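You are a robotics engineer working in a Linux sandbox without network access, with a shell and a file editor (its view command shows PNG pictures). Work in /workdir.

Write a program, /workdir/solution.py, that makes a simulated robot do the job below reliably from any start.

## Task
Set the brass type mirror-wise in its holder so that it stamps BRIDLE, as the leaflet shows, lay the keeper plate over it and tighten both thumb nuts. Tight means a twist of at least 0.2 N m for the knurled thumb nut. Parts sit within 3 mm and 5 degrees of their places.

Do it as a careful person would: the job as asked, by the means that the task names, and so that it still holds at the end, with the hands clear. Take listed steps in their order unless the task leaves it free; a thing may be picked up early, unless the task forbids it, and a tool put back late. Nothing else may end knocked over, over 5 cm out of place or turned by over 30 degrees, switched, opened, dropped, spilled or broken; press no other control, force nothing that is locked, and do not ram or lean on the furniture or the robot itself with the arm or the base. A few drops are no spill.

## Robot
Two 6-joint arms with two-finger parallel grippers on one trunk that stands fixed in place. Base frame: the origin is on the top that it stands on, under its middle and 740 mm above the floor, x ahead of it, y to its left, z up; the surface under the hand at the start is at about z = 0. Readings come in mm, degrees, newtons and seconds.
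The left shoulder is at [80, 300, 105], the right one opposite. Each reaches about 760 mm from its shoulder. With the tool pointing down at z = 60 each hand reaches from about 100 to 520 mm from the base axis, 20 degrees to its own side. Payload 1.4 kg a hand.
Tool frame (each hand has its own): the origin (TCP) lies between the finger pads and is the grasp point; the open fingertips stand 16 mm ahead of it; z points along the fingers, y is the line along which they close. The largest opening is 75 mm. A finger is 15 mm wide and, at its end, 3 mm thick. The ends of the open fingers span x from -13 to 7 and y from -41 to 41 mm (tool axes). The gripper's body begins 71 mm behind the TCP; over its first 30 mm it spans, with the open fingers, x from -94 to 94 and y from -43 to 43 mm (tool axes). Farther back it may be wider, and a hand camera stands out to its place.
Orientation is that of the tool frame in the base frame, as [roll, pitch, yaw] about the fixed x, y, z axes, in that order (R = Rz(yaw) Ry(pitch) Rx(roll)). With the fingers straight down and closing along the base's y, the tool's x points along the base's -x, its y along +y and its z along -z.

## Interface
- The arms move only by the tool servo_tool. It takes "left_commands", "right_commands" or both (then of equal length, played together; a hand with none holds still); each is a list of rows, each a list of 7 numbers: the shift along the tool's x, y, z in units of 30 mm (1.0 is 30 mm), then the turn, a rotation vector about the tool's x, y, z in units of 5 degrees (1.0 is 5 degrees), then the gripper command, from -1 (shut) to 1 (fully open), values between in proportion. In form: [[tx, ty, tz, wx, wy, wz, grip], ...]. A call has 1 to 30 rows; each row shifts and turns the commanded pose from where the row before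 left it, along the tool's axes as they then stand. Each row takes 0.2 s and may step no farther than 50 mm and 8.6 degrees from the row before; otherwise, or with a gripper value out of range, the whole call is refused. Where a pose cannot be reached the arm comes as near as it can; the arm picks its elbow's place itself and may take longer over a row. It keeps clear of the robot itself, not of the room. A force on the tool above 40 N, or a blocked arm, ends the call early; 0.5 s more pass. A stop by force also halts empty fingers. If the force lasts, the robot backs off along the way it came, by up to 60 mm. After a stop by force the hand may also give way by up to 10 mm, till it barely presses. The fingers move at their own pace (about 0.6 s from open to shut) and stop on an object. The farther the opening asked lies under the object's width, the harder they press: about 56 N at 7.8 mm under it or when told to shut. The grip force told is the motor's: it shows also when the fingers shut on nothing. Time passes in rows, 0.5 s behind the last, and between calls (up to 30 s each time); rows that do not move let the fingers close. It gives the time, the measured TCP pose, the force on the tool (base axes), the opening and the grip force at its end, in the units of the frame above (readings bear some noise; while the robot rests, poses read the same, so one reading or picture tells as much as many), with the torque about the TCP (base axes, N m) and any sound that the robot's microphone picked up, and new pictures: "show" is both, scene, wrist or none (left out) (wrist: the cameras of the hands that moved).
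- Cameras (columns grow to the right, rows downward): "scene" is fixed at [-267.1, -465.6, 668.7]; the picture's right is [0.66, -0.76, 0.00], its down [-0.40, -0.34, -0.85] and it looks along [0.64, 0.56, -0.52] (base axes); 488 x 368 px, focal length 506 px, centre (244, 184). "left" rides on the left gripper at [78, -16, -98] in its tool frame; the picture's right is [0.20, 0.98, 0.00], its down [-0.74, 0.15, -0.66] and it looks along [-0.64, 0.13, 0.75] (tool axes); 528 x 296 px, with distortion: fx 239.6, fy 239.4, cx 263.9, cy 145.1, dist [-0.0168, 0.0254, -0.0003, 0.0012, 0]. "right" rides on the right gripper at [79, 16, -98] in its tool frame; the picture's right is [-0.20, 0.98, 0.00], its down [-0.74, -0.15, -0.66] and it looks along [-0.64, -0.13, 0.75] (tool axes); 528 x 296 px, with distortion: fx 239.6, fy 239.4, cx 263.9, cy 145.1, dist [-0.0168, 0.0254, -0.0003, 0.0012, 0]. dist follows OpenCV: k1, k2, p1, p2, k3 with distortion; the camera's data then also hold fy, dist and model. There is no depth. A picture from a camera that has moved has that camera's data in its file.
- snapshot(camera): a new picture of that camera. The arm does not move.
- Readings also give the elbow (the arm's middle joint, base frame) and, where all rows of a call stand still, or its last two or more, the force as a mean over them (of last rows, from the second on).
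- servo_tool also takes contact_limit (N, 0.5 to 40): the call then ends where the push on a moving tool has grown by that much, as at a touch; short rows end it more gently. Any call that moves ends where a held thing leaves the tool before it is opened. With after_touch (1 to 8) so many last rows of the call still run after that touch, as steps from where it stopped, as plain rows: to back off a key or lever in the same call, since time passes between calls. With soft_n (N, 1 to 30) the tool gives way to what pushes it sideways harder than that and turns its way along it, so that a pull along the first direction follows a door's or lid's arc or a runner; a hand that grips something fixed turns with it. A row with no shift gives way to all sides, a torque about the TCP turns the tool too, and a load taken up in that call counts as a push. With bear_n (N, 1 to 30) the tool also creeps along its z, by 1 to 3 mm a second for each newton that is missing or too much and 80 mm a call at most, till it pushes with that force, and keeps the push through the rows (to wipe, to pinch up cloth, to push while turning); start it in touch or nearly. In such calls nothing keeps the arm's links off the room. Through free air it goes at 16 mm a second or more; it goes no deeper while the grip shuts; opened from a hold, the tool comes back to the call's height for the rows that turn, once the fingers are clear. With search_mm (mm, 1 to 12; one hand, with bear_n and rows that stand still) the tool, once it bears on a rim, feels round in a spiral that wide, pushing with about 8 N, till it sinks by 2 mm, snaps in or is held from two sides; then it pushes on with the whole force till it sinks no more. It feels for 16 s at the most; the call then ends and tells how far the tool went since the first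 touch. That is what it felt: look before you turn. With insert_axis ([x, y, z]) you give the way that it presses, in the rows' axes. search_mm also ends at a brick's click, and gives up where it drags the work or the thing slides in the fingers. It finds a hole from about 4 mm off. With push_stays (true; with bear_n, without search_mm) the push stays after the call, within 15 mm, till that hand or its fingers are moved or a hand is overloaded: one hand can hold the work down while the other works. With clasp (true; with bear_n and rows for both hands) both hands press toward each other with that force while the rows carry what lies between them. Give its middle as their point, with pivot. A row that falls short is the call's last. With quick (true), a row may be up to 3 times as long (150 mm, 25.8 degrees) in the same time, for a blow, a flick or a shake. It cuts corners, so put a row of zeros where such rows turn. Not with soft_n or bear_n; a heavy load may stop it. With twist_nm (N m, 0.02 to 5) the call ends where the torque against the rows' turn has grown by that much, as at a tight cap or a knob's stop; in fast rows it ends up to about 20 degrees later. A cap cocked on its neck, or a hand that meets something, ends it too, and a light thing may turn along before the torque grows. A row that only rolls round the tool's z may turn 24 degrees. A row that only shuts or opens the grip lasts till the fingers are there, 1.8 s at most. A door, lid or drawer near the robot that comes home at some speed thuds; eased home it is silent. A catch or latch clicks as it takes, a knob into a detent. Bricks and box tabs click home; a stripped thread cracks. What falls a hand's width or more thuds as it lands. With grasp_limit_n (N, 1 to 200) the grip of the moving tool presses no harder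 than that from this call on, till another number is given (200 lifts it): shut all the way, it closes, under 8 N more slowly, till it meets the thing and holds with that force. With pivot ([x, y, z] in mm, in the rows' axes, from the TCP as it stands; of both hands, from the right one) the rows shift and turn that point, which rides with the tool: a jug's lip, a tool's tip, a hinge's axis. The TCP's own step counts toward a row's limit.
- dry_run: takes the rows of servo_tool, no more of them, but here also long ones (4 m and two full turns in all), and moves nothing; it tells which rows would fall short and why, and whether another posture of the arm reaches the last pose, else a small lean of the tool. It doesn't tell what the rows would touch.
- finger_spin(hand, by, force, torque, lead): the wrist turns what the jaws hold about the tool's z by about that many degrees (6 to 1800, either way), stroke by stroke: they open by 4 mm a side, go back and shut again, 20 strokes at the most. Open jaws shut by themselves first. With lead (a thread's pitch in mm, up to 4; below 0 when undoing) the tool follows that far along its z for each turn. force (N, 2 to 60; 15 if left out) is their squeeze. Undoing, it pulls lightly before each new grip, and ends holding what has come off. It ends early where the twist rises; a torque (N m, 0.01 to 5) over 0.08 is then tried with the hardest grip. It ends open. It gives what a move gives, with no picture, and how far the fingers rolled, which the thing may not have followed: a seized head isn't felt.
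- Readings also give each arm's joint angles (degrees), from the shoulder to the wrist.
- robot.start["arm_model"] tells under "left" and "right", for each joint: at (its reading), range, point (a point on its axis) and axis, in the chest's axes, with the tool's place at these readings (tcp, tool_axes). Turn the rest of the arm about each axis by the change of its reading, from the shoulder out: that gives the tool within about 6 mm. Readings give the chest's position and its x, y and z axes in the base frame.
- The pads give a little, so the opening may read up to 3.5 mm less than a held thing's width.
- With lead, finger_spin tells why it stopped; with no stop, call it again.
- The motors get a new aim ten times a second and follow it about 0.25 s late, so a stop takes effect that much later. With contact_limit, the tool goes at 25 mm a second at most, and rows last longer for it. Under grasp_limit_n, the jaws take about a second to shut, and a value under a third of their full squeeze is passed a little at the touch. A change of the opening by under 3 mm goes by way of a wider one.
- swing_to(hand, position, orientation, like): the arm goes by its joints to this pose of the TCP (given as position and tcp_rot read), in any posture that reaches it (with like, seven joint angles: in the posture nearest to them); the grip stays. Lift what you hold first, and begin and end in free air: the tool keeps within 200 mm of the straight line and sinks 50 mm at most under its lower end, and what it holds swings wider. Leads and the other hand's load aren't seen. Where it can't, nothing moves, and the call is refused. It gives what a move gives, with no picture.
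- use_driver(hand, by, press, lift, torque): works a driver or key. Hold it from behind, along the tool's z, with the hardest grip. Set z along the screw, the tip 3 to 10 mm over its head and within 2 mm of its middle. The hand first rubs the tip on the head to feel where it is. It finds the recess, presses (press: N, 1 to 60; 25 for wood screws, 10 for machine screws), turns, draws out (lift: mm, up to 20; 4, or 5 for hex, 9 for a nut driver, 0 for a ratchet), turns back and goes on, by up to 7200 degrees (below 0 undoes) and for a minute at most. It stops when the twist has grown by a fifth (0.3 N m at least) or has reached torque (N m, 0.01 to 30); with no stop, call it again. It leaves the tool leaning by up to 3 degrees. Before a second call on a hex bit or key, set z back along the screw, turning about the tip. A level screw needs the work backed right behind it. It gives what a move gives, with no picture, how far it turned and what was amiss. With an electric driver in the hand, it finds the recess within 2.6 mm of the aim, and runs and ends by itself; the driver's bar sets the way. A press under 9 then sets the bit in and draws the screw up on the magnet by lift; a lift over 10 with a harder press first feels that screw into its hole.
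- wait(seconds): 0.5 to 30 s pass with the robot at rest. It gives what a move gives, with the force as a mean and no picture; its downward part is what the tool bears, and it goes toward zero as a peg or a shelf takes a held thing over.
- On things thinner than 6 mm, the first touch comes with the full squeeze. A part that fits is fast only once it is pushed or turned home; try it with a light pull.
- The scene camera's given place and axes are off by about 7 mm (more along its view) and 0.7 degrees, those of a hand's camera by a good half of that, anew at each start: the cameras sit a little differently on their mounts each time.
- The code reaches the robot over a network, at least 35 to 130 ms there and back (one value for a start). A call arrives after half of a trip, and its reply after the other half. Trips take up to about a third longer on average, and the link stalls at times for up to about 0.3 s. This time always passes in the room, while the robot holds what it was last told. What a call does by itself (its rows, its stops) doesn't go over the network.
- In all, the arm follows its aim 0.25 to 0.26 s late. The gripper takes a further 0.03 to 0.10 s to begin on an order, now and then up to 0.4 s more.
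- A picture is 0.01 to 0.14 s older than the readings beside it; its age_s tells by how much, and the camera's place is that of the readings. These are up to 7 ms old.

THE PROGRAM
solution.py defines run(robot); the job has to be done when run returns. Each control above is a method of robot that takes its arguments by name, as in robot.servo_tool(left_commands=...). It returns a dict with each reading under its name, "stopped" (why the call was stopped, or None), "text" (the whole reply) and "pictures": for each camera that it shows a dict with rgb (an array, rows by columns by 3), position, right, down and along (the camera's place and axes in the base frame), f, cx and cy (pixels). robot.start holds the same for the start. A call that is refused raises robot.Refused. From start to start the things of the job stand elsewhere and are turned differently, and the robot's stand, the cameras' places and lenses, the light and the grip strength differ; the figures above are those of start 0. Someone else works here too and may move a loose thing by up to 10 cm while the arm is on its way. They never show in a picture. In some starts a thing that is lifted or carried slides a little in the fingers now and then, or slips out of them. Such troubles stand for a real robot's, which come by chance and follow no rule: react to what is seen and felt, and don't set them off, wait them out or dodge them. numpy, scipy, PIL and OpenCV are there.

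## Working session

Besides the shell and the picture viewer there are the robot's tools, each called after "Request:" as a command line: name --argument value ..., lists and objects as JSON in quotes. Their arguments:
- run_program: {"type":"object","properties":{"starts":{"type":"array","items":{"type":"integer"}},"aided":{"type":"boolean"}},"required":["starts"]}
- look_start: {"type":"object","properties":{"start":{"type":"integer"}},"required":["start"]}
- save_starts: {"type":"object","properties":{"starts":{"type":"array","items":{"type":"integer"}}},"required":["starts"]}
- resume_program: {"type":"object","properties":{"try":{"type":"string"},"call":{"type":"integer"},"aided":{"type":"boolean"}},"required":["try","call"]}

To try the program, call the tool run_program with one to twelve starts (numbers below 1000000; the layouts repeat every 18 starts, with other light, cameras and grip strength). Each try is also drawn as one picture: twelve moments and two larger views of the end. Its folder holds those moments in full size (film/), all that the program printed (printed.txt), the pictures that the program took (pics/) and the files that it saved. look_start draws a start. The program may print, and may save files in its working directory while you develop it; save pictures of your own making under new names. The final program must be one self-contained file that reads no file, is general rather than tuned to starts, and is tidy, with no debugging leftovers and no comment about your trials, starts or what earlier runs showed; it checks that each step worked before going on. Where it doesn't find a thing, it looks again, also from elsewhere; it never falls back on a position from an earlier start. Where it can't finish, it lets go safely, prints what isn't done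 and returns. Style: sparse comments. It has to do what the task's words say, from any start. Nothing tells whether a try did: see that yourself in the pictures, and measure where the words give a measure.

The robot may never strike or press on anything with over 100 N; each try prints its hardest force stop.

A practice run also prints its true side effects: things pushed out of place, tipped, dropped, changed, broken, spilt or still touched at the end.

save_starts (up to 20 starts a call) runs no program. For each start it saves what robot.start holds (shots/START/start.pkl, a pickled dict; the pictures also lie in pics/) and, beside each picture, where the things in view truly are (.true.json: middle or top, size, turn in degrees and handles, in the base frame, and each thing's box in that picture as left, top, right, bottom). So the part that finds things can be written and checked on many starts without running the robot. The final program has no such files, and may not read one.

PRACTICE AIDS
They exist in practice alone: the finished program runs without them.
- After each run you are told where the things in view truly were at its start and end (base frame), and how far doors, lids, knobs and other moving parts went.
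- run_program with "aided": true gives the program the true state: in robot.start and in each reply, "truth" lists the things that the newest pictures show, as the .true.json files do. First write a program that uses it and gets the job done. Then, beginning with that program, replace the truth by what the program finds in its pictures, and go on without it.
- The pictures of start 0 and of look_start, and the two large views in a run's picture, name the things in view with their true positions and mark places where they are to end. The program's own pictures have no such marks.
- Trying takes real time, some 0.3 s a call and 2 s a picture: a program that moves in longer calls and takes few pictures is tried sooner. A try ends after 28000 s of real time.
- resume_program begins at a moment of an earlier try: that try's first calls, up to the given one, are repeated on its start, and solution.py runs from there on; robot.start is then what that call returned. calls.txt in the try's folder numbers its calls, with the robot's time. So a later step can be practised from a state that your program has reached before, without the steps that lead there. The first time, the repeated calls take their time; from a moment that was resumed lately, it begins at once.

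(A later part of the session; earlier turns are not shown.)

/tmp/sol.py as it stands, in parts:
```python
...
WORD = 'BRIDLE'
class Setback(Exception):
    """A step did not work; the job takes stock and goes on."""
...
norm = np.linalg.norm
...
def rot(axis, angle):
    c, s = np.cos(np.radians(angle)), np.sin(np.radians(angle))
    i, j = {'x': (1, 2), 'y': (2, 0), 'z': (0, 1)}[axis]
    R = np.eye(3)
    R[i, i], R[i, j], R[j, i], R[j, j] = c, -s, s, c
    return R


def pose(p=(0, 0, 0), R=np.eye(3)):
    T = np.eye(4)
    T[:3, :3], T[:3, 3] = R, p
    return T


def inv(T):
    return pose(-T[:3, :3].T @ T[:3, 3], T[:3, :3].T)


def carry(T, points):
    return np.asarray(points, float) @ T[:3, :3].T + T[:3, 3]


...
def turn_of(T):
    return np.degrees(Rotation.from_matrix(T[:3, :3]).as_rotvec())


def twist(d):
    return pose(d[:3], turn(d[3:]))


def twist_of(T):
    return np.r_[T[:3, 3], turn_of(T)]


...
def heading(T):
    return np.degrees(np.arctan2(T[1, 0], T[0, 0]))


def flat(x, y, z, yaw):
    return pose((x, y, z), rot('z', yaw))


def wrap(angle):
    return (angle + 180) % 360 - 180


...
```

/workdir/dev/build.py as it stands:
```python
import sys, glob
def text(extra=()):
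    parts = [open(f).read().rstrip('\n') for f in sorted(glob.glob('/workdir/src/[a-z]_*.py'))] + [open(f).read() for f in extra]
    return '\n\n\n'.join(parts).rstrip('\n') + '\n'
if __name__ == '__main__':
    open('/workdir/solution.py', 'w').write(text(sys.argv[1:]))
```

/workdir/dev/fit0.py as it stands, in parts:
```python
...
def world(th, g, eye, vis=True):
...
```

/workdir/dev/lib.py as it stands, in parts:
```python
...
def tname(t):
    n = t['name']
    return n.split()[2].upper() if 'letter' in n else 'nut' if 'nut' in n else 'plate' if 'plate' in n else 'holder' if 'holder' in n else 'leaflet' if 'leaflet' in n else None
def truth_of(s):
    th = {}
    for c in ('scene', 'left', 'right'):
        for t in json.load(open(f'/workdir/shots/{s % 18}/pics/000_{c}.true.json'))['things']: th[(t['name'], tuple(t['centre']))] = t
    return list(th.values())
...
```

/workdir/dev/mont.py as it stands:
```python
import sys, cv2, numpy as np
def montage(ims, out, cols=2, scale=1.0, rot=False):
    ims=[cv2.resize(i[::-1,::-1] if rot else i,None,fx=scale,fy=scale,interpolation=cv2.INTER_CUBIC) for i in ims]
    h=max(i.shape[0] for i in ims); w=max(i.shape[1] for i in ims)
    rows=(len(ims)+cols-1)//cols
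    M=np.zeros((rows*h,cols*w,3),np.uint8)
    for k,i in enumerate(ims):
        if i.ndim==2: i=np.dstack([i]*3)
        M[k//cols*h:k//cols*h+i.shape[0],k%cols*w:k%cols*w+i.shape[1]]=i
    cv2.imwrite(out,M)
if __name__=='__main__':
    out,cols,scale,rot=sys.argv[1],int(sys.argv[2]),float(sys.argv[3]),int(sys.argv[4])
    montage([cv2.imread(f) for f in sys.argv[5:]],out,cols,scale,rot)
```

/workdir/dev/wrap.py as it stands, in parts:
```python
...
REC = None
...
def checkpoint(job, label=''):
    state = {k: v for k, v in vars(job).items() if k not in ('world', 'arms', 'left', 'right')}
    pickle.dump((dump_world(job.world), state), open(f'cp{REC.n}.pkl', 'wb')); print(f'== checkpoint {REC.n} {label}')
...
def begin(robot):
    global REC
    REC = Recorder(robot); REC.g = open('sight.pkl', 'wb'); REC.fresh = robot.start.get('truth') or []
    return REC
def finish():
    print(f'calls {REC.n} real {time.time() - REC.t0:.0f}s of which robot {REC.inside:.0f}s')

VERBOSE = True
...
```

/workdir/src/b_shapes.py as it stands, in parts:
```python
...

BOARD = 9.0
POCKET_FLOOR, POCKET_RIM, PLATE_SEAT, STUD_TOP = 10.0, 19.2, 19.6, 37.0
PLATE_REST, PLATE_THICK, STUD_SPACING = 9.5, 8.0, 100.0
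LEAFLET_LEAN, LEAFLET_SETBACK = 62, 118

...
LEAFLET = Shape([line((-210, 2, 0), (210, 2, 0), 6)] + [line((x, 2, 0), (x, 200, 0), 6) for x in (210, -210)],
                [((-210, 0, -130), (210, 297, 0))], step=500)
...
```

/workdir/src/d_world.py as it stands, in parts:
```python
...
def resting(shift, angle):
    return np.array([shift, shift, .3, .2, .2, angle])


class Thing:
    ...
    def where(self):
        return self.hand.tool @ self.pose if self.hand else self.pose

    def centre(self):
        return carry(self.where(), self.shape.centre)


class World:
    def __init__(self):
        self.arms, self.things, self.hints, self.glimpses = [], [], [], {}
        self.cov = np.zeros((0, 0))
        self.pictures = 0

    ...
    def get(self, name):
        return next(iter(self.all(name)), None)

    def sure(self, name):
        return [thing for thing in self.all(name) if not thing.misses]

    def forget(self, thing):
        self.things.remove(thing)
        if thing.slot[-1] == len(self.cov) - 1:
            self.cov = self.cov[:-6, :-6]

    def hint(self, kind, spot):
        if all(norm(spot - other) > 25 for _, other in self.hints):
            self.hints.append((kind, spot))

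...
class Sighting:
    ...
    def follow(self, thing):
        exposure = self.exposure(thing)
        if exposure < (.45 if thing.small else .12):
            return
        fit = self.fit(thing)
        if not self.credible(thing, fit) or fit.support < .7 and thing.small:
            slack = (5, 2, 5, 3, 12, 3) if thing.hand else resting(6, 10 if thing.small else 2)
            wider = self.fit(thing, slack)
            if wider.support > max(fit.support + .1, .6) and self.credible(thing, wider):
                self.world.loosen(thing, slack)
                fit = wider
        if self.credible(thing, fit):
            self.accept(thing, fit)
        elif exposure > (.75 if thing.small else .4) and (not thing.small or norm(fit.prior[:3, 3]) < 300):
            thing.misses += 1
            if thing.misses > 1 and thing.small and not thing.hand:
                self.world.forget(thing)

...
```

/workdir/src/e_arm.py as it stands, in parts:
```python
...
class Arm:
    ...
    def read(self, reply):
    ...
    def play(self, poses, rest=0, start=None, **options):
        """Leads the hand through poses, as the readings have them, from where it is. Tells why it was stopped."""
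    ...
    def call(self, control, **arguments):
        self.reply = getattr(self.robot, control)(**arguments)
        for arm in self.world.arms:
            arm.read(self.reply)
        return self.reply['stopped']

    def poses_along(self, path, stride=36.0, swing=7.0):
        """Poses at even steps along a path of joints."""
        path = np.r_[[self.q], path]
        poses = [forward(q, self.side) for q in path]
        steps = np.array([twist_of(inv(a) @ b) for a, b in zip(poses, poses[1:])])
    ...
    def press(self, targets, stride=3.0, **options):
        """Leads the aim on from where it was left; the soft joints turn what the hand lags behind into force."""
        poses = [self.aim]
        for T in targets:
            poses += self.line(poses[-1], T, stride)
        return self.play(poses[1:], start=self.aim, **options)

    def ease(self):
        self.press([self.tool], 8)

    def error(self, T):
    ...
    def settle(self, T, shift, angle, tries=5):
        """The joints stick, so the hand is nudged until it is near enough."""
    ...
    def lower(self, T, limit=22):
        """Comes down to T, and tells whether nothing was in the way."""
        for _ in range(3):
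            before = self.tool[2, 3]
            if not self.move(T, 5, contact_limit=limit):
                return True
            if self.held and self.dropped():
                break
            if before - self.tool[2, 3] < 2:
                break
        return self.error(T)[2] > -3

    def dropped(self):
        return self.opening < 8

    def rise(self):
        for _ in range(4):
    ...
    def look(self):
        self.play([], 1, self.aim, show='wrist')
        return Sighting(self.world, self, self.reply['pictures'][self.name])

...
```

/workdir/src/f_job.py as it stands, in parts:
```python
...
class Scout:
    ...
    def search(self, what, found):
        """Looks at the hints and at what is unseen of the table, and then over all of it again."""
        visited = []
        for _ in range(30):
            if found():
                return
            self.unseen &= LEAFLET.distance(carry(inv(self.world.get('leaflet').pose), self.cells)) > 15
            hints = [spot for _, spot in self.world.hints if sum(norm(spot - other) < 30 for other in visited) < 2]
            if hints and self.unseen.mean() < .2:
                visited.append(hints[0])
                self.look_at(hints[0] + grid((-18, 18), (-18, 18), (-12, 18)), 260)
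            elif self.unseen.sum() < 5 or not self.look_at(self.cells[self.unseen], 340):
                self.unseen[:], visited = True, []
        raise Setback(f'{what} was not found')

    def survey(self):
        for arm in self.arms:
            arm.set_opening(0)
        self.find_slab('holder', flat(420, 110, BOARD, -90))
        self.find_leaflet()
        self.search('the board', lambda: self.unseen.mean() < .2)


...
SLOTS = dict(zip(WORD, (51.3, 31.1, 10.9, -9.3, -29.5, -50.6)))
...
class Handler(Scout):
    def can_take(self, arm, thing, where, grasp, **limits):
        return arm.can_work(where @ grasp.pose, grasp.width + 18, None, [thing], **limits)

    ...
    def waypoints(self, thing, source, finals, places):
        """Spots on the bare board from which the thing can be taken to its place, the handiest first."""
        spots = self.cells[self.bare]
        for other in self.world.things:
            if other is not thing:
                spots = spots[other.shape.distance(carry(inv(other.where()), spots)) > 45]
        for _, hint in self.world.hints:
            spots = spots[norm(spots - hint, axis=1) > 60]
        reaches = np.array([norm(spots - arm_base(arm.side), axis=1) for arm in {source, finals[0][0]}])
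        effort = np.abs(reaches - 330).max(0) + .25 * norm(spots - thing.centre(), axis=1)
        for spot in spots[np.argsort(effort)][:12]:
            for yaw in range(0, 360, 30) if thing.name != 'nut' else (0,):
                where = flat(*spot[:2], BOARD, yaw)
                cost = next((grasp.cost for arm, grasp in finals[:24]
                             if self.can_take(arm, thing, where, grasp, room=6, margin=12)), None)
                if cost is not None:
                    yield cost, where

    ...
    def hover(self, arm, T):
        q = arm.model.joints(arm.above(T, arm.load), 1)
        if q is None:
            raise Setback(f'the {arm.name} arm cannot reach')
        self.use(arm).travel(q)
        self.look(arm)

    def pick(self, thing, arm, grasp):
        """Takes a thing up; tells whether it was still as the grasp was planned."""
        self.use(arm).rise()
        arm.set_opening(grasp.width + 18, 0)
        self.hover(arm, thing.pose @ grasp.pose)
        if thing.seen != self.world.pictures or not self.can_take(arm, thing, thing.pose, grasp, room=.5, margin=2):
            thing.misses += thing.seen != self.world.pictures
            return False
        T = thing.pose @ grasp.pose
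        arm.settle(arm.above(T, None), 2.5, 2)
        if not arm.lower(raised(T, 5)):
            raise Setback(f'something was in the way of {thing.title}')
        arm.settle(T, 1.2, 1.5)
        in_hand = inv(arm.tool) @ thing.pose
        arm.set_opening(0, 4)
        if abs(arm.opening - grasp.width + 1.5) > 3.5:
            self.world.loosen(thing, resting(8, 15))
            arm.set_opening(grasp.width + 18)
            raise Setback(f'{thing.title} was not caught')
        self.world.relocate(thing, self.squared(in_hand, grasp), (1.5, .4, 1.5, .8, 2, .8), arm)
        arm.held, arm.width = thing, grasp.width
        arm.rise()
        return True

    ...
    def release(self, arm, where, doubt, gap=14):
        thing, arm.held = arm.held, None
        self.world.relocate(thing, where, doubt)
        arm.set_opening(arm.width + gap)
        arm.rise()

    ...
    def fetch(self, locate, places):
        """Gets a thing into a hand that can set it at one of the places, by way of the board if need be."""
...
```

```bash
cd /workdir; cat runs/010_start0/printed.txt; cd dev; python3 rp.py 010_start0 2 -2 13 15 17 18
```

```text
    [1] move [  0.52   7.78 -26.78   0.9   -4.75   0.15] -> [ 0.29 -0.81  5.54 -0.39 -1.03 -0.07] F [ 1.3 -0.7 -0.3] 
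    [2] move [ 0.29 -0.81  5.54 -0.39 -1.03 -0.07] -> [ 0.05  0.39 -0.94  0.16  0.17  0.02] F [ 3.8 -2.  -1. ] 
       high [-4.53  2.53 22.15  5.17 -0.16 -0.01] F [ 3.8 -2.  -1. ] M [ 0.04  0.04 -0.05]
  [3] pic 12 l 0.3s holder 0.4,-1.7,-0.5,0 | leaflet@534,134,-89 | L 1.0,-2.5,-0.2,-0 | B* 1.2,-2.6,-1.0,0 hints [('block', [408.0, 370.0])]
        [-5.31  2.88 21.09  4.79 -0.13 -0.1 ] F [ 0.9 -0.2 -1. ] M [0.   0.01 0.01]
    [4] move [-0.47 -0.38 -7.9   0.12 -0.21  0.11] -> [ 0.24 -0.94 -0.94  0.12 -0.21  0.1 ] F [ 1.8 -0.7 -1.2] 
       low [-5.87  2.16 14.13  4.79 -0.13 -0.09] F [ 1.8 -0.7 -1.2] M [ 0.01  0.03 -0.01]
       (5, 2.5, 14.2, 5) [-5.13  1.74  7.85  4.99 -0.13 -0.19] F [1.5 0.6 0.8] M [-0.07  0.    0.  ]
       (5, -5, 13.2, 5) [-4.03 -0.28  4.72  5.9  -0.39 -0.27] F [ 4.2 -2.  -0.7] M [-0.01 -0.02 -0.02]
       (5, -3, 6.0, 2) [-4.2  -0.41 -0.3   3.54 -0.35  0.04] F [-2.3  2.1 -2.1] M [ 0.01 -0.03 -0.01]
       (5, 0, 5.0, 0) [-4.13  0.59 -0.44  1.07 -0.04  0.24] F [-1.5  0.9 -1.2] M [ 0.01 -0.01  0.03]
       (-7, 0, 7.0, 0) [ 1.23 -0.48 -0.2   0.2   0.64  0.23] F [-2.6  4.1 -2.2] M [-0.01  0.01 -0.07]
  [10] pic 13 l 0.3s holder 0.4,-1.7,-0.4,0 | leaflet@534,134,-89 | L 1.0,-2.5,-0.2,-0 | B* 1.0,-3.2,-0.9,1 hints [('block', [408.0, 370.0])]
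       looked [1.02 0.34 0.09 0.17 0.69 0.29] F [-1.2  3.1 -1.8] M [-0.02 -0.02 -0.03]
       eased [-0.84  0.19  0.96  0.44  1.29  0.27] F [ 1.1 -0.4 -1.1] M [0.01 0.01 0.01]
    [12] move [-0.01  2.85 20.25 -1.29  0.44 -0.27] -> [-1.84  2.63  3.03  0.11  0.56  0.08] F [-0.6  0.1 -2.2] 
    [13] move [-1.98  4.63  2.91  0.14 -4.44  0.09] -> [ 0.89 -0.66 -2.93  0.5  -0.59 -0.23] F [ 1.6 -0.5 -0.8] 
    [14] move [ 0.89 -0.66 -2.93  0.5  -0.59 -0.23] -> [ 0.95  0.28  0.29 -0.02  0.09 -0.02] F [ 0.7 -0.2 -1.8] 
       high [-4.74  1.59 20.92  5.09  0.02  0.02] F [ 0.7 -0.2 -1.8] M [-0.04  0.03 -0.02]
  [15] pic 14 l 0.3s holder 0.4,-1.7,-0.4,0 | leaflet@534,134,-89 | L 1.0,-2.5,-0.3,-0 | B* 1.4,-2.1,-0.6,0 hints [('block', [408.0, 370.0])]
        [-4.83  1.19 20.45  4.89  0.01  0.05] F [ 1.1 -0.3 -0.8] M [ 0.   -0.02 -0.01]
    [16] move [ 1.26  0.18 -7.25 -0.   -0.11 -0.05] -> [-0.14  0.77 -2.69  0.28  0.3  -0.06] F [ 2.2 -1.9 -0.4] 
    [17] move [-0.14  0.77 -2.69  0.28  0.3  -0.06] -> [ 1.09 -0.39  1.01 -0.09 -0.13  0.45] F [-2.9  2.6 -2.1] 
    [18] move [ 1.09 -0.39  1.01 -0.09 -0.13  0.45] -> [-0.81 -0.04 -1.42  0.29  0.2  -0.07] F [-0.8 -0.2 -1.1] 
       low [-4.88  3.41 14.63  5.19 -0.29  0.08] F [-0.8 -0.2 -1.1] M [0.   0.01 0.  ]
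       all [ 1.09 -0.03 -0.96  0.18  1.23  0.15] F [-1.  3. -2.] M [-0.04 -0.02 -0.05]
  [20] pic 15 l 0.3s holder 0.4,-1.7,-0.4,0 | leaflet@534,134,-89 | L 1.0,-2.5,-0.3,-0 hints [('block', [408.0, 370.0])]
       looked [ 0.89  0.51 -0.78  0.2   1.29  0.14] F [-1.5  1.8 -1.4] M [ 0.01 -0.01 -0.05]
       eased [-0.03  1.   -0.18  0.39  1.4   0.23] F [ 2.1 -2.3 -0.6] M [-0.01  0.08  0.04]
    [22] move [-0.86  3.71 21.38 -1.4   0.38 -0.23] -> [-0.88  1.68  5.92 -0.67 -0.01  0.03] F [-0.1 -1.1 -1.6] 
    [23] move [-1.01  3.68  5.81 -0.64 -5.01  0.01] -> [ 1.62 -1.04 -1.97  0.38 -0.66 -0.09] F [ 1.2 -0.8 -0.2] 
    [24] move [ 1.62 -1.04 -1.97  0.38 -0.66 -0.09] -> [-0.52 -0.73 -1.4   0.15  0.22 -0.18] F [ 3.4 -2.4 -1.1] 
       high [-5.65  3.14 22.61  5.22 -0.14  0.19] F [ 3.4 -2.4 -1.1] M [0.03 0.04 0.04]
  [25] pic 16 l 0.3s holder 0.4,-1.7,-0.4,0 | leaflet@534,134,-89 | L 1.1,-2.5,-0.3,-0 | B* 0.6,-2.0,-0.9,0 hints [('block', [408.0, 370.0])]
        [-4.92  1.44 21.11  5.   -0.1  -0.07] F [ 1.   0.5 -1.7] M [-0.04  0.01  0.  ]
    [26] move [ 1.08  0.03 -7.91  0.09  0.    0.07] -> [-0.73  0.42 -3.44  0.38  0.41 -0.04] F [ 0.3 -0.9 -1. ] 
    [27] move [-0.73  0.42 -3.44  0.38  0.41 -0.04] -> [-0.71  0.38 -2.15  0.38  0.41 -0.04] F [ 0.2  0.3 -0.6] 
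    [28] move [-0.71  0.38 -2.15  0.38  0.41 -0.04] -> [-0.01  0.21  2.21 -0.09 -0.19 -0.02] F [-0.9  0.7 -2.3] 
    [29] move [-0.01  0.21  2.21 -0.09 -0.19 -0.02] -> [ 0.09  0.22  1.91 -0.09 -0.19 -0.02] F [ 0.9 -0.8 -1.1] 
    [30] move [ 0.09  0.22  1.91 -0.09 -0.19 -0.02] -> [ 0.27 -0.35  0.9  -0.29 -0.1   0.08] F [ 0.5  0.5 -1.7] 
       low [-5.5   2.17 12.3   4.9   0.29 -0.1 ] F [ 0.5  0.5 -1.7] M [-0.02  0.01  0.03]
       all [ 0.93 -0.36 -0.7   0.13  0.73  0.23] F [-1.4  2.5 -1.9] M [-0.01  0.01 -0.01]
  [32] pic 17 l 0.3s holder 0.4,-1.7,-0.4,0 | leaflet@534,134,-89 | L 1.1,-2.5,-0.3,-0 hints [('block', [408.0, 370.0])]
       looked [ 0.8   0.42 -0.57  0.13  0.79  0.2 ] F [-1.1  2.9 -1.8] M [-0.04  0.   -0.04]
       eased [-0.12  1.27  0.04  0.22  0.89  0.19] F [ 0.9 -0.9 -1.3] M [ 0.01 -0.02 -0.02]
    [35] move [ 0.    0.   30.77  0.    0.    0.  ] -> [1.13 0.58 1.01 0.09 0.21 0.09] F [-1.9  2.1 -1.5] 
  [36] pic 18 l 0.3s holder 0.2,-1.8,-0.4,0 | leaflet@533,134,-89 | L 0.9,-2.6,-0.3,-0 | B 1.0,-1.8,0.1,-0 hints [('block', [408.0, 370.0])]
[-0.21  0.52  0.02 -0.01 -0.01  0.35]
calls 36 real 68s of which robot 66s
13 holder 0.4,-1.7,-0.4,0 | leaflet@534,134,-89 | L 1.0,-2.5,-0.2,-0 | B* 1.0,-3.2,-0.9,1 hints [('block', [408.0, 370.0])]
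15 holder 0.4,-1.7,-0.4,0 | leaflet@534,134,-89 | L 1.0,-2.5,-0.3,-0 hints [('block', [408.0, 370.0])]
17 holder 0.4,-1.7,-0.4,0 | leaflet@534,134,-89 | L 1.1,-2.5,-0.3,-0 hints [('block', [408.0, 370.0])]
18 holder 0.2,-1.8,-0.4,0 | leaflet@533,134,-89 | L 0.9,-2.6,-0.3,-0 | B 1.0,-1.8,0.1,-0 hints [('block', [408.0, 370.0])]
```

View /tmp/m.png

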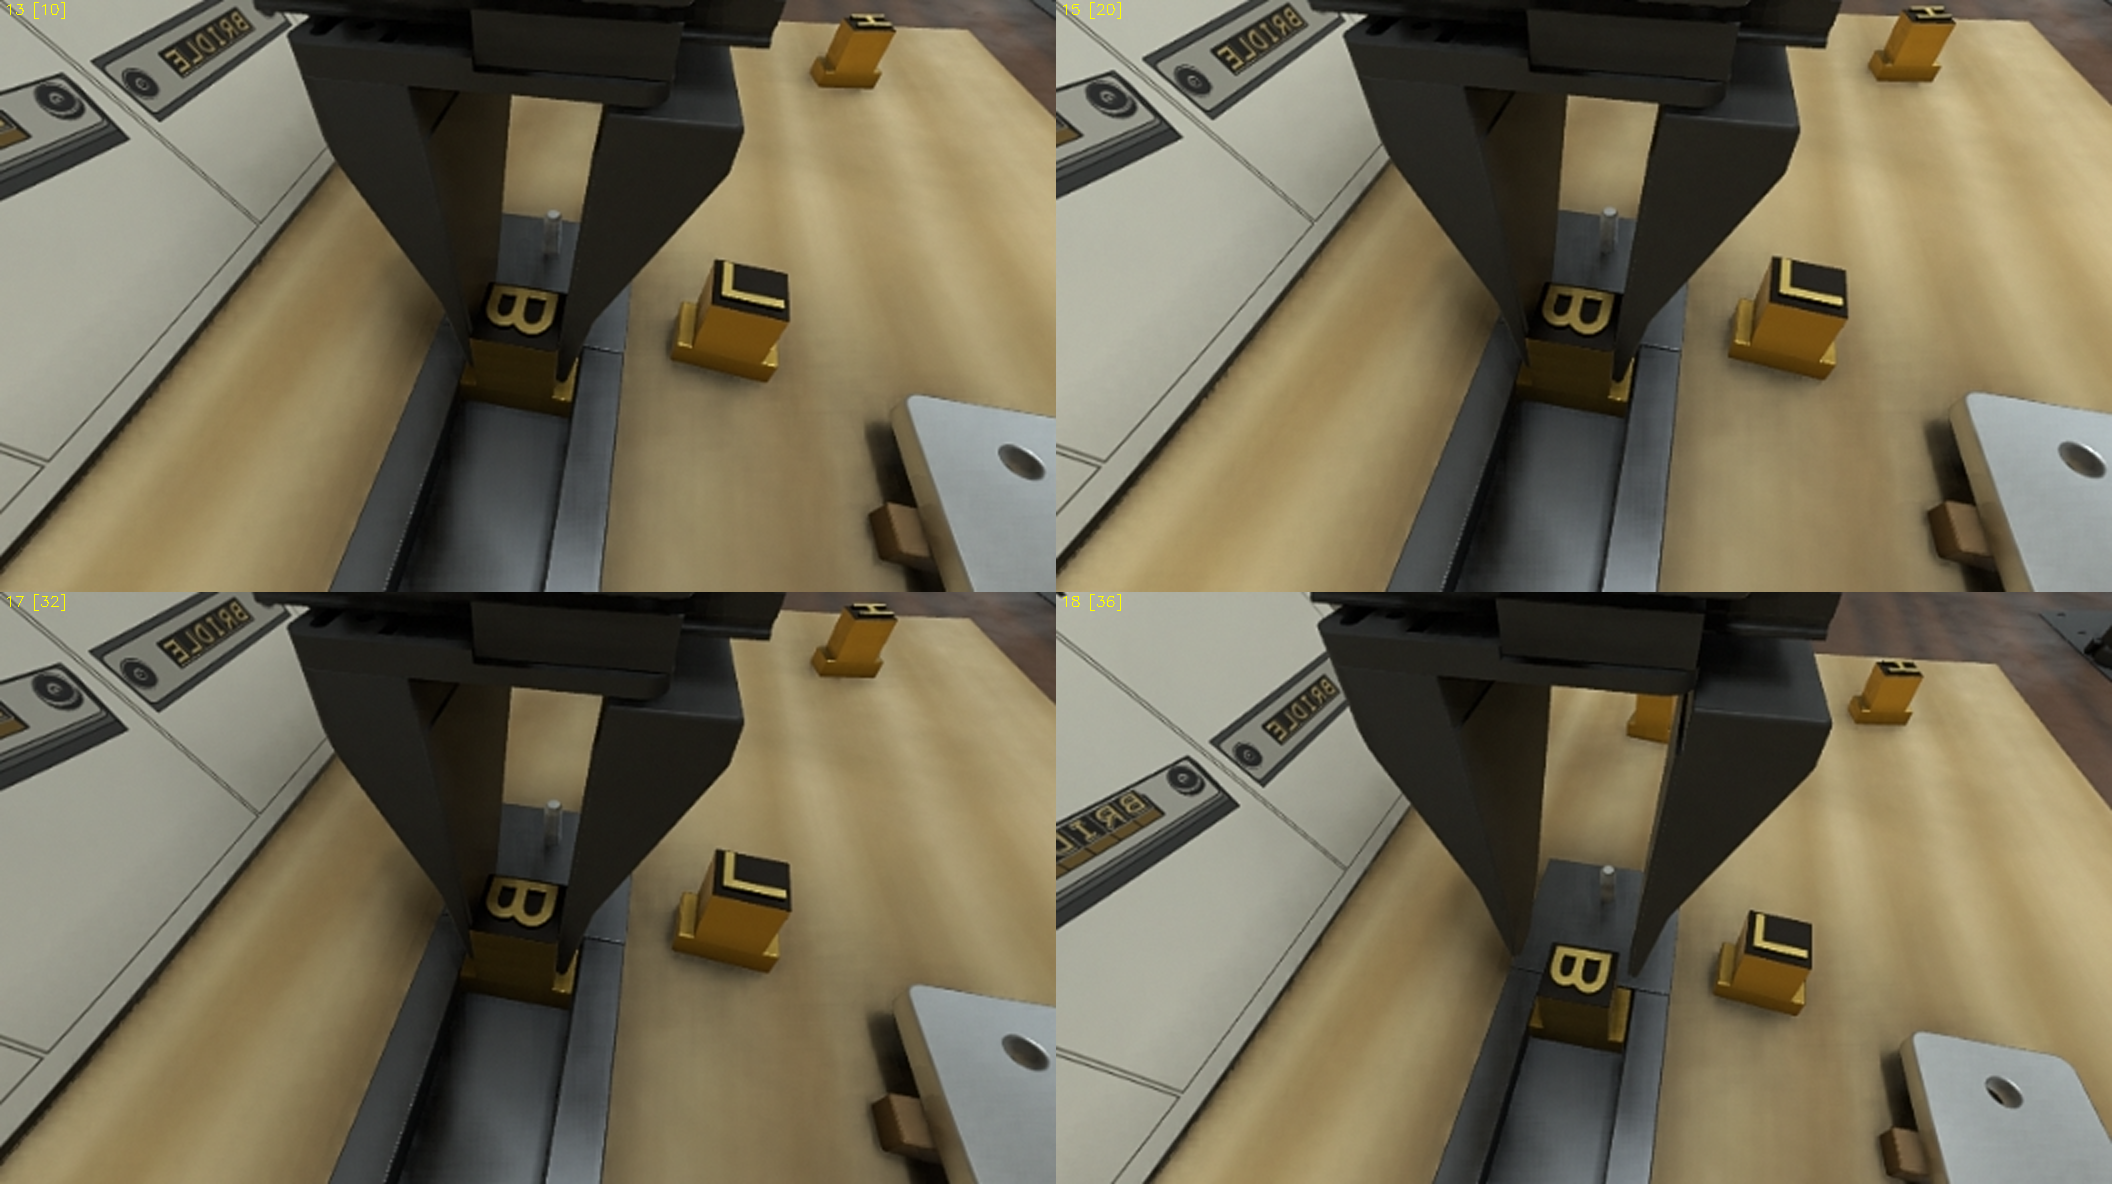

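```bash
cd /workdir/dev; python3 - <<'E'
from lib import *
for s in range(18):
    T=truth_of(s); h=[t for t in T if 'holder' in t['name']]; b=[t for t in T if 'board' in t['name']]
    names=sorted({(tname(t) or t['name'],tuple(t['centre'][:2])) for t in T})
    print(s, h and h[0]['centre'], b and (np.array(b[0]['centre'])-h[0]['centre']), b and b[0]['size'], ' '.join(f"{n}({c[0]:.0f},{c[1]:.0f})" for n,c in names if n in 'BRIDLE' or n=='nut'))
print([t for t in truth_of(9) if tname(t)=='E'])
E
```

```text
0 [415.0, 135.0, 28.0] [ 35.   0. -18.] [800.0, 560.0, 19.0] B(238,26) D(439,458) E(355,187) I(412,-124) L(352,51) R(501,318) nut(438,-254) nut(478,207)
1 [415.0, 135.0, 28.0] [ 35.   0. -18.] [800.0, 560.0, 19.0] B(438,-191) D(208,394) E(494,256) I(469,-106) L(342,-144) nut(310,26) nut(481,148)
2 [465.0, 85.0, 28.0] [ 35.   0. -18.] [800.0, 560.0, 19.0] B(428,-115) D(504,454) E(544,30) I(445,-179) L(277,49) R(316,341) nut(483,-306) nut(547,305)
3 [415.0, 135.0, 28.0] [ 35.   0. -18.] [800.0, 560.0, 19.0] B(352,105) D(194,343) E(504,161) I(287,-223) L(244,17) R(492,451) nut(193,44) nut(362,497)
4 [415.0, 135.0, 28.0] [ 35.   0. -18.] [800.0, 560.0, 19.0] B(432,-147) D(369,444) E(211,416) I(174,18) L(197,118) R(483,177) nut(451,517) nut(470,-89)
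5 [465.0, 85.0, 28.0] [ 35.   0. -18.] [800.0, 560.0, 19.0] D(550,258) E(271,88) I(543,-122) L(464,-310) R(236,286) nut(398,61) nut(438,252)
6 [465.0, 85.0, 28.0] [ 35.   0. -18.] [800.0, 560.0, 19.0] B(257,-148) D(512,385) E(521,139) I(257,45) L(439,-107) R(459,387) nut(403,-295) nut(510,447)
7 [465.0, 85.0, 28.0] [ 35.   0. -18.] [800.0, 560.0, 19.0] B(402,176) D(400,93) E(461,252) I(532,-10) L(422,-153) nut(390,222) nut(478,-112)
8 [465.0, 85.0, 28.0] [ 35.   0. -18.] [800.0, 560.0, 19.0] B(543,66) D(230,98) E(498,471) I(459,-196) L(366,-161) R(403,87) nut(518,-120) nut(539,286)
9 [415.0, 135.0, 28.0] [ 35.   0. -18.] [800.0, 560.0, 19.0] B(356,-178) D(218,344) E(355,562) I(232,44) L(416,-246) R(334,399) nut(301,488) nut(440,-56)
10 [415.0, 135.0, 28.0] [ 35.   0. -18.] [800.0, 560.0, 19.0] B(472,118) D(361,494) E(469,451) L(199,149) R(407,501) nut(296,17) nut(410,294)
11 [365.0, 135.0, 28.0] [ 35.   0. -18.] [800.0, 560.0, 19.0] B(444,-163) D(277,501) E(223,345) I(151,36) L(274,-249) R(344,444) nut(132,-70) nut(182,210)
12 [365.0, 135.0, 28.0] [ 35.   0. -18.] [800.0, 560.0, 19.0] B(318,-234) D(154,306) E(299,76) I(156,-111) L(435,-172) R(351,424) nut(147,-25) nut(300,357)
13 [465.0, 85.0, 28.0] [ 35.   0. -18.] [800.0, 560.0, 19.0] B(254,-139) D(499,468) E(518,258) I(522,-170) L(510,-230) R(359,461) nut(276,309) nut(284,25)
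14 [465.0, 85.0, 28.0] [ 35.   0. -18.] [800.0, 560.0, 19.0] B(532,-35) D(392,153) E(529,393) I(502,-290) L(407,-172) R(379,442) nut(539,214) nut(545,-250)
15 [465.0, 85.0, 28.0] [ 35.   0. -18.] [800.0, 560.0, 19.0] B(455,-140) D(417,336) E(521,358) I(452,-296) L(379,-286) R(268,391) nut(320,-168) nut(424,428)
16 [465.0, 135.0, 28.0] [ 35.   0. -18.] [800.0, 560.0, 19.0] B(375,-146) D(390,297) E(443,492) I(540,-49) L(260,80) R(266,293) nut(369,-234) nut(511,293)
17 [365.0, 135.0, 28.0] [ 35.   0. -18.] [800.0, 560.0, 19.0] B(292,95) D(439,441) E(152,175) I(305,35) L(447,-108) R(424,234) nut(335,328) nut(337,-251)
[{'name': 'brass letter e block', 'centre': [355.0, 562.0, 10.0], 'size': [20.0, 32.0, 34.0], 'yaw': 170.0, 'tilt': 90, 'foot_top_z': [0.0, 20.0]}]
```

View /workdir/shots/9/pics/000_scene.png

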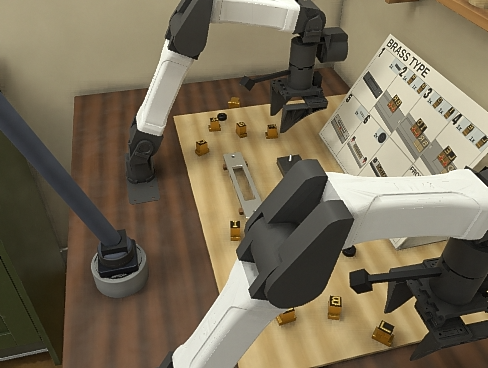

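```bash
cd /workdir; python3 - <<'E'
p='src/e_arm.py'; s=open(p).read()
s=s.replace('''        for arm in self.world.arms:
            arm.read(self.reply)
        return self.reply['stopped']
''','''        for arm in self.world.arms:
            arm.read(self.reply)
        if self.held and self.opening < self.width - 8:
            thing, self.held = self.held, None
            self.world.lose(thing)
            raise Setback(f'{thing.title} slipped out of the hand')
        return self.reply['stopped']
''')
s=s.replace('''    def ease(self):
        self.press([self.tool], 8)
''','''    def ease(self, share=.65):
        self.play([self.aim @ twist(share * twist_of(inv(self.aim) @ self.reading))], 1, self.aim)
''')
s=s.replace('''            if self.held and self.dropped():
                break
''','')
s=s.replace('''    def dropped(self):
        return self.opening < 8

''','')
open(p,'w').write(s)

p='src/d_world.py'; s=open(p).read()
s=s.replace("self.arms, self.things, self.hints, self.glimpses = [], [], [], {}","self.arms, self.things, self.hints, self.vacated, self.glimpses = [], [], [], [], {}")
s=s.replace('''    def hint(self, kind, spot):''','''    def lose(self, thing):
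        spot = np.r_[thing.centre()[:2], BOARD + 10]
        self.forget(thing)
        self.hints.insert(0, (thing.name, spot))
        self.vacated.append(spot)

    def miss(self, thing):
        thing.misses += 1
        self.vacated.append(thing.centre())

    def inland(self, spots):
        """How far spots lie inside the edge of the work board, to which the holder is fixed."""
        return (BOARD_SIZE - np.abs(carry(inv(self.get('holder').pose), spots)[..., :2] - BOARD_CENTRE)).min(-1)

    def hint(self, kind, spot):''')
s=s.replace("        if exposure < (.45 if thing.small else .12):","        if exposure < (.12 if not thing.small else .2 if thing.hand else .4):")
s=s.replace('''            thing.misses += 1
            if thing.misses > 1''','''            self.world.miss(thing)
            if thing.misses > 1''')
open(p,'w').write(s)

p='src/b_shapes.py'; s=open(p).read()
s=s.replace("BOARD = 9.0\n","BOARD, BOARD_CENTRE, BOARD_SIZE = 9.0, np.array([0, 35]), np.array([400, 280])\n")
s=s.replace("LEAFLET_LEAN, LEAFLET_SETBACK = 62, 118","LEAFLET_LEAN = 62")
open(p,'w').write(s)

p='src/f_job.py'; s=open(p).read()
s=s.replace('''            self.unseen &= LEAFLET''','''            while self.world.vacated:
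                self.unseen |= norm((self.cells - self.world.vacated.pop())[:, :2], axis=1) < 125
            self.unseen &= LEAFLET''')
s=s.replace('''        if thing.seen != self.world.pictures or not self.can_take(arm, thing, thing.pose, grasp, room=.5, margin=2):
            thing.misses += thing.seen != self.world.pictures
            return False
''','''        if thing.seen != self.world.pictures:
            self.world.miss(thing)
        if thing.misses or not self.can_take(arm, thing, thing.pose, grasp, room=.5, margin=2):
            return False
''')
s=s.replace("        spots = self.cells[self.bare]\n","        spots = self.cells[self.bare & (self.world.inland(self.cells) > 35)]\n")
open(p,'w').write(s)
E
cat > src/g_steps.py <<'E'
# ---------------------------------------------------------------- the job

class Job(Handler):
    def on_holder(self, x, z, yaw=0):
        return self.world.get('holder').pose @ flat(x, 0, z, yaw)

    def block(self, letter):
        self.search(f'the {letter} block', lambda: self.world.sure(letter))
        return self.world.get(letter)

    def block_places(self, letter):
        return [self.on_holder(SLOTS[letter], POCKET_FLOOR, yaw) for yaw in ((0, 180) if letter == 'I' else (0,))]

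    def offset(self, thing, x, z):
        """Where a thing is against a place on the holder: shifts along, across and up, and its tilt."""
        T = inv(self.on_holder(x, z)) @ thing.where()
        return np.r_[T[:3, 3], np.degrees(np.arccos(min(1, abs(T[2, 2]))))]

    def seat_block(self, letter):
        """The foot enters the pocket tilted, slides to the near wall and so drops in; then it closes up the row."""
        arm, place = self.fetch(lambda: self.block(letter), lambda: self.block_places(letter))
        block, slot, last = arm.held, SLOTS[letter], letter == WORD[-1]
        yaw = wrap(heading(place) - heading(self.on_holder(0, 0)))

        def aim(along, across, z, tilt):
            return self.on_holder(slot, 0) @ pose((along, across, z), rot('x', tilt) @ rot('z', yaw)) @ inv(block.pose)

        self.hover(arm, aim(-5, 2.5, POCKET_FLOOR, 5))
        for attempt in range(4):
            arm.settle(aim(-5, 2.5, TYPE_TOP + 8, 5), 1.5, 1.5)
            arm.lower(aim(-5, 2.5, POCKET_RIM + 12, 5))
            self.look(arm)
            arm.settle(aim(-5, 2.5, POCKET_RIM + 4, 5), 1.2, 1.2, 4)
            along = 6 if last else -4
            arm.aim = arm.reading
            arm.press([aim(along, 2.5, POCKET_RIM + 3, 5), aim(along, 2.5, POCKET_RIM - 5, 5), aim(along, -5, POCKET_RIM - 6, 5),
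                       aim(along / 2, -3, POCKET_FLOOR - 4, 2), aim(0, 0, POCKET_FLOOR - 5, 0)])
            if self.offset(block, slot, POCKET_FLOOR)[2] < 3:
                break
            arm.ease(1)
        else:
            raise Setback(f'{block.title} did not go into the pocket')
        arm.press([aim(-2 if last else 12, 0, POCKET_FLOOR - 3, 0)])
        arm.ease()
        along = min(self.offset(block, slot, POCKET_FLOOR)[0], 1)
        self.release(arm, self.on_holder(slot + along, POCKET_FLOOR, yaw), resting(1, 1), 8)
        self.look(arm)


def run(robot):
    Job(robot).survey()
E
sed -i 's/^POCKET_FLOOR, POCKET_RIM, PLATE_SEAT, STUD_TOP = 10.0, 19.2, 19.6, 37.0/POCKET_FLOOR, POCKET_RIM, PLATE_SEAT, STUD_TOP, TYPE_TOP = 10.0, 19.2, 19.8, 37.0, 44.0/' src/b_shapes.py
cat >> dev/wrap.py <<'E'
def held_state(arm):
    th, h = arm.held, arm.world.get('holder')
    if not th: return ''
    T = inv(h.pose) @ th.where()
    return f'{th.name} {T[:3, 3]} rot {np.r_[turn_of(T @ flat(0, 0, 0, -heading(T)))[:2], heading(T)]}'
_press = Arm.press
def _lpress(self, targets, *a, **o):
    r = _press(self, targets, *a, **o)
    if VERBOSE: print(f'    [{REC.n}] press ->', held_state(self), 'F', self.force, 'M', self.moment, o or '')
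    return r
Arm.press = _lpress
E
cat > dev/x4.py <<'E'
def run(robot):
    robot = begin(robot)
    try:
        job = Job(robot); job.survey(); checkpoint(job)
        for letter in WORD:
            job.seat_block(letter); checkpoint(job, letter)
            print({l: job.offset(job.world.get(l), SLOTS[l], POCKET_FLOOR) for l in WORD[:WORD.index(letter) + 1]})
    except Exception: traceback.print_exc(file=sys.stdout)
    finish()
E
python3 dev/build.py dev/wrap.py dev/x4.py
```

```text
(no output)
```

Request:
run_program --starts '[0,2]' --aided true

```text
start 0: the program ran to its end; ended at 146 s after 90 calls; force stops 0; side effects: ty r is still touched; picture: runs/011_start0/film.png
truly, at the start (base frame, mm): brass letter b block middle [238.0, 26.0, 26.0], turned 53.0 degrees; brass letter r block middle [501.0, 318.0, 26.0], turned -38.0 degrees; brass letter i block middle [412.0, -124.0, 26.0], turned 80.0 degrees; brass letter d block middle [439.0, 458.0, 26.0], turned -64.0 degrees; brass letter l block middle [352.0, 51.0, 26.0], turned 85.0 degrees; brass letter e block middle [355.0, 187.0, 26.0], turned 27.0 degrees; slotted keeper plate middle [285.0, 185.0, 23.0], turned -90.0 degrees; knurled thumb nut middle [478.0, 207.0, 15.0], turned -5.0 degrees; knurled thumb nut middle [438.0, -254.0, 15.0], turned 26.0 degrees; brass letter t block middle [410.0, 370.0, 26.0], turned -97.0 degrees; steel type holder middle [415.0, 135.0, 28.0], turned -90.0 degrees; brass type work board middle [450.0, 135.0, 10.0], turned -90.0 degrees; brass letter h block middle [270.0, -170.0, 26.0], turned -84.0 degrees; brass letter p block middle [270.0, 440.0, 26.0], turned -95.0 degrees; brass type leaflet middle [629.0, 135.0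, 142.0], turned -90.0 degrees
truly, at the end (base frame, mm): brass letter b block middle [415.0, 84.0, 36.0], turned -90.0 degrees; brass letter r block middle [420.0, 104.0, 46.0], turned -90.0 degrees; brass letter i block middle [412.0, -124.0, 26.0], turned 80.0 degrees; brass letter d block middle [439.0, 458.0, 26.0], turned -64.0 degrees; brass letter l block middle [352.0, 51.0, 26.0], turned 85.0 degrees; brass letter e block middle [355.0, 187.0, 26.0], turned 27.0 degrees; slotted keeper plate middle [285.0, 185.0, 23.0], turned -90.0 degrees; knurled thumb nut middle [478.0, 207.0, 15.0], turned -5.0 degrees; knurled thumb nut middle [438.0, -254.0, 15.0], turned 26.0 degrees; steel type holder middle [415.0, 135.0, 28.0], turned -90.0 degrees; brass type work board middle [450.0, 135.0, 10.0], turned -90.0 degrees; brass type leaflet middle [629.0, 135.0, 142.0], turned -90.0 degrees; brass letter h block middle [270.0, -170.0, 26.0], turned -84.0 degrees; brass letter t block middle [410.0, 370.0, 26.0], turned -97.0 degrees; brass letter p block middle [270.0, 440.0, 26.0], turned -95.0 degrees
8  0.91  7.25 -0.17 -0.5  -0.15] -> [ 0.6  -0.35 -0.39 -0.03  0.17  0.06] F [ 1.2 -0.9 -0.8] 
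    [72] move [  0.61  -0.35 -21.19  -0.03   0.17   0.06] -> [ 0.13 -0.27 -5.53  0.19  0.66  0.26] F [ 0.4  0.1 -0.6] {'contact_limit': 22}
  [73] pic 18 l 0.3s holder 2.4,0.2,-0.4,-0 | leaflet@535,136,-90 | L 2.6,-0.2,-0.4,-0 | plate 2.1,-0.1,-0.5,-0 | R* 2.3,0.5,-0.2,1 hints [('block', [280.0, -174.0])]
    [74] move [  0.29  -0.46 -13.59   0.22   0.67   0.2 ] -> [-0.54 -0.27  0.67 -0.13 -0.08  0.06] F [ 0.2 -0.1 -1. ] 
    [75] press -> R [31.7   5.08 17.96] rot [ 1.7  -0.15  0.19] F [-2.7  1.4  4.2] M [ 0.11 -0.06  0.  ] 
    [77] move [-5.04  5.03 32.84  0.17 -3.3  -0.29] -> [-0.74  1.09  5.78  0.12 -0.66 -0.2 ] F [-0.1  0.2 -2.7] 
    [78] move [-0.74  1.09  5.78  0.12 -0.66 -0.2 ] -> [ 1.1   0.06  1.16  0.04 -0.41  0.16] F [-1.5  0.5 -1.5] 
    [79] move [  1.1    0.06 -19.64   0.04  -0.41   0.16] -> [ 0.51 -0.26 -6.02  0.16  0.53  0.02] F [ 0.8 -0.4 -0.6] {'contact_limit': 22}
  [80] pic 19 l 0.3s holder 2.3,0.2,-0.4,0 | leaflet@535,136,-90 | L 2.6,-0.2,-0.4,-0 | plate 2.1,-0.1,-0.5,-0 | R* 2.3,-0.4,-1.1,1 hints [('block', [280.0, -174.0])]
    [81] move [  0.24  -0.49 -13.77   0.17   0.51   0.03] -> [-0.38 -0.48 -1.32 -0.14  0.52  0.05] F [ 0.5 -0.7 -1.2] 
    [82] press -> R [31.24  5.39 17.91] rot [2.12 0.07 0.09] F [-2.2  1.1  3.7] M [ 0.1  -0.04  0.01] 
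    [84] move [-4.81  5.18 33.28 -0.16 -2.88 -0.09] -> [-0.6   1.88  6.16 -0.01 -0.85  0.23] F [ 2.9 -2.  -2.2] 
    [85] move [-0.6   1.88  6.16 -0.01 -0.85  0.23] -> [-0.03 -0.52 -0.46 -0.27  0.36 -0.04] F [ 1.2 -0.1 -0.9] 
    [86] move [ -0.03  -0.52 -21.26  -0.27   0.36  -0.04] -> [-0.58 -0.94 -5.24 -0.06  0.6  -0.09] F [ 0.   0.  -0.3] {'contact_limit': 22}
  [87] pic 20 l 0.2s holder 2.3,0.2,-0.4,0 | leaflet@535,136,-90 | L 2.6,-0.2,-0.4,-0 | plate 2.2,-0.1,-0.5,-0 | R* 2.3,0.4,-0.6,0 hints [('block', [280.0, -174.0])]
    [88] move [  0.22  -1.24 -12.31  -0.01   0.44  -0.11] -> [ 0.55  0.45  0.13 -0.04 -0.06 -0.02] F [ 1.8 -0.9 -0.5] 
    [89] press -> R [31.83  5.6  17.69] rot [ 1.95 -0.45  0.23] F [-3.   2.1  3.5] M [ 0.13 -0.05  0.01] 
Traceback (most recent call last):
  File "solution.py", line 1612, in run
    job.seat_block(letter); checkpoint(job, letter)
    ~~~~~~~~~~~~~~^^^^^^^^
  File "solution.py", line 1493, in seat_block
    raise Setback(f'{block.title} did not go into the pocket')
<run_path>.Setback: the R block did not go into the pocket
calls 90 real 427s of which robot 415s

start 2: the program ran to its end; ended at 76 s after 33 calls; force stops 0; side effects: none; picture: runs/011_start2/film.png
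truly, at the start (base frame, mm): brass letter b block middle [428.0, -115.0, 26.0], turned 82.0 degrees; brass letter r block middle [316.0, 341.0, 26.0], turned 145.0 degrees; brass letter i block middle [445.0, -179.0, 26.0], turned -45.0 degrees; brass letter d block middle [504.0, 454.0, 26.0], turned -58.0 degrees; brass letter l block middle [277.0, 49.0, 26.0], turned -31.0 degrees; brass letter e block middle [544.0, 30.0, 26.0], turned -6.0 degrees; slotted keeper plate middle [335.0, 135.0, 23.0], turned -90.0 degrees; knurled thumb nut middle [547.0, 305.0, 15.0], turned 160.0 degrees; knurled thumb nut middle [483.0, -306.0, 15.0], turned -112.0 degrees; brass letter t block middle [460.0, 320.0, 26.0], turned -97.0 degrees; brass letter h block middle [320.0, -220.0, 26.0], turned -84.0 degrees; brass letter p block middle [320.0, 390.0, 26.0], turned -95.0 degrees; steel type holder middle [465.0, 85.0, 28.0], turned -90.0 degrees; brass type work board middle [500.0, 85.0, 10.0], turned -90.0 degrees; brass type leaflet middle [679.0, 85.0, 142.0], turned -90.0 degrees
truly, at the end (base frame, mm): brass letter b block middle [409.0, -134.0, 19.0], turned -89.0 degrees; brass letter r block middle [316.0, 341.0, 26.0], turned 145.0 degrees; brass letter i block middle [445.0, -179.0, 26.0], turned -45.0 degrees; brass letter d block middle [504.0, 454.0, 26.0], turned -58.0 degrees; brass letter e block middle [544.0, 30.0, 26.0], turned -6.0 degrees; slotted keeper plate middle [335.0, 135.0, 23.0], turned -90.0 degrees; knurled thumb nut middle [547.0, 305.0, 15.0], turned 159.0 degrees; knurled thumb nut middle [483.0, -306.0, 15.0], turned -112.0 degrees; brass letter h block middle [320.0, -220.0, 26.0], turned -84.0 degrees; steel type holder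 middle [465.0, 85.0, 28.0], turned -90.0 degrees; brass type work board middle [500.0, 85.0, 10.0], turned -90.0 degrees; brass type leaflet middle [679.0, 85.0, 142.0], turned -90.0 degrees; brass letter t block middle [460.0, 320.0, 26.0], turned -97.0 degrees
-0.2,0 | B -0.7,2.3,-0.1,-1 hints [('block', [323.0, -211.0])]
[24] choose_grasp 
[24] pick B left at [ 427.28 -112.69] grasp [-24. -24. -88.] cost 35
  [26] pic 13 l 0.6s holder -0.2,2.8,-0.6,-0 | leaflet@583,87,-90 | I -1.7,1.9,-0.1,-0 | nut -2.4,1.1,-0.2,0 | E -0.8,1.9,-0.2,1 | B -1.0,2.5,-0.1,-0 hints [('block', [323.0, -211.0])]
    [27] move [-1.4  -0.74 -6.36  1.01  0.55  0.38] -> [ 1.17  0.27 -0.02 -0.01  0.15  0.1 ] F [ 2.1 -1.8 -0.4] 
    [28] move [  1.17   0.27 -37.52  -0.01   0.15   0.1 ] -> [ 0.46  0.57  3.9  -0.8  -0.43  0.09] F [ 2.7 -3.   0.8] {'contact_limit': 22}
    [30] move [ 0.    0.   27.28  0.    0.    0.  ] -> [ 2.1  -1.24  1.2  -0.29 -0.15  0.06] F [-3.   4.3 -3.3] 
    [31] move [ 0.    0.   14.27  0.    0.    0.  ] -> [-0.65 -0.95  0.46  0.17  0.07 -0.09] F [-1.7  3.9 -3.2] 
    [32] move [0.   0.   7.34 0.   0.   0.  ] -> [ 0.07 -0.24  2.34 -0.47 -0.23  0.04] F [-2.3  3.3 -2.7] 
Traceback (most recent call last):
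  File "solution.py", line 1612, in run
    job.seat_block(letter); checkpoint(job, letter)
    ~~~~~~~~~~~~~~^^^^^^^^
  File "solution.py", line 1472, in seat_block
    arm, place = self.fetch(lambda: self.block(letter), lambda: self.block_places(letter))
                 ~~~~~~~~~~^^^^^^^^^^^^^^^^^^^^^^^^^^^^^^^^^^^^^^^^^^^^^^^^^^^^^^^^^^^^^^^
  File "solution.py", line 1439, in fetch
    if not thing.hand and not self.pick(thing, *self.choose_grasp(thing, places())):
                              ~~~~~~~~~^^^^^^^^^^^^^^^^^^^^^^^^^^^^^^^^^^^^^^^^^^^^
  File "solution.py", line 1586, in g
    print(f'[{REC.n}] {name}', show(*a, **k)); t = time.time() - REC.inside; r = f(self, *a, **k); t = time.time() - REC.inside - t
                                                                                 ~^^^^^^^^^^^^^^^
  File "solution.py", line 1407, in pick
    arm.rise()
    ~~~~~~~~^^
  File "solution.py", line 1163, in rise
    self.play(self.poses_along([self.q - (0, min(missing / 6 + 1, 8), 0, 0, 0, 0)], 15))
    ~~~~~~~~~^^^^^^^^^^^^^^^^^^^^^^^^^^^^^^^^^^^^^^^^^^^^^^^^^^^^^^^^^^^^^^^^^^^^^^^^^^^
  File "solution.py", line 1074, in play
    if self.call('servo_tool', **{self.name + '_commands': rows[first:first + 30]}, **wanted):
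       ~~~~~~~~~^^^^^^^^^^^^^^^^^^^^^^^^^^^^^^^^^^^^^^^^^^^^^^^^^^^^^^^^^^^^^^^^^^^^^^^^^^^^^
  File "solution.py", line 1085, in call
    raise Setback(f'{thing.title} slipped out of the hand')
<run_path>.Setback: the B block slipped out of the hand
calls 33 real 176s of which robot 163s
```

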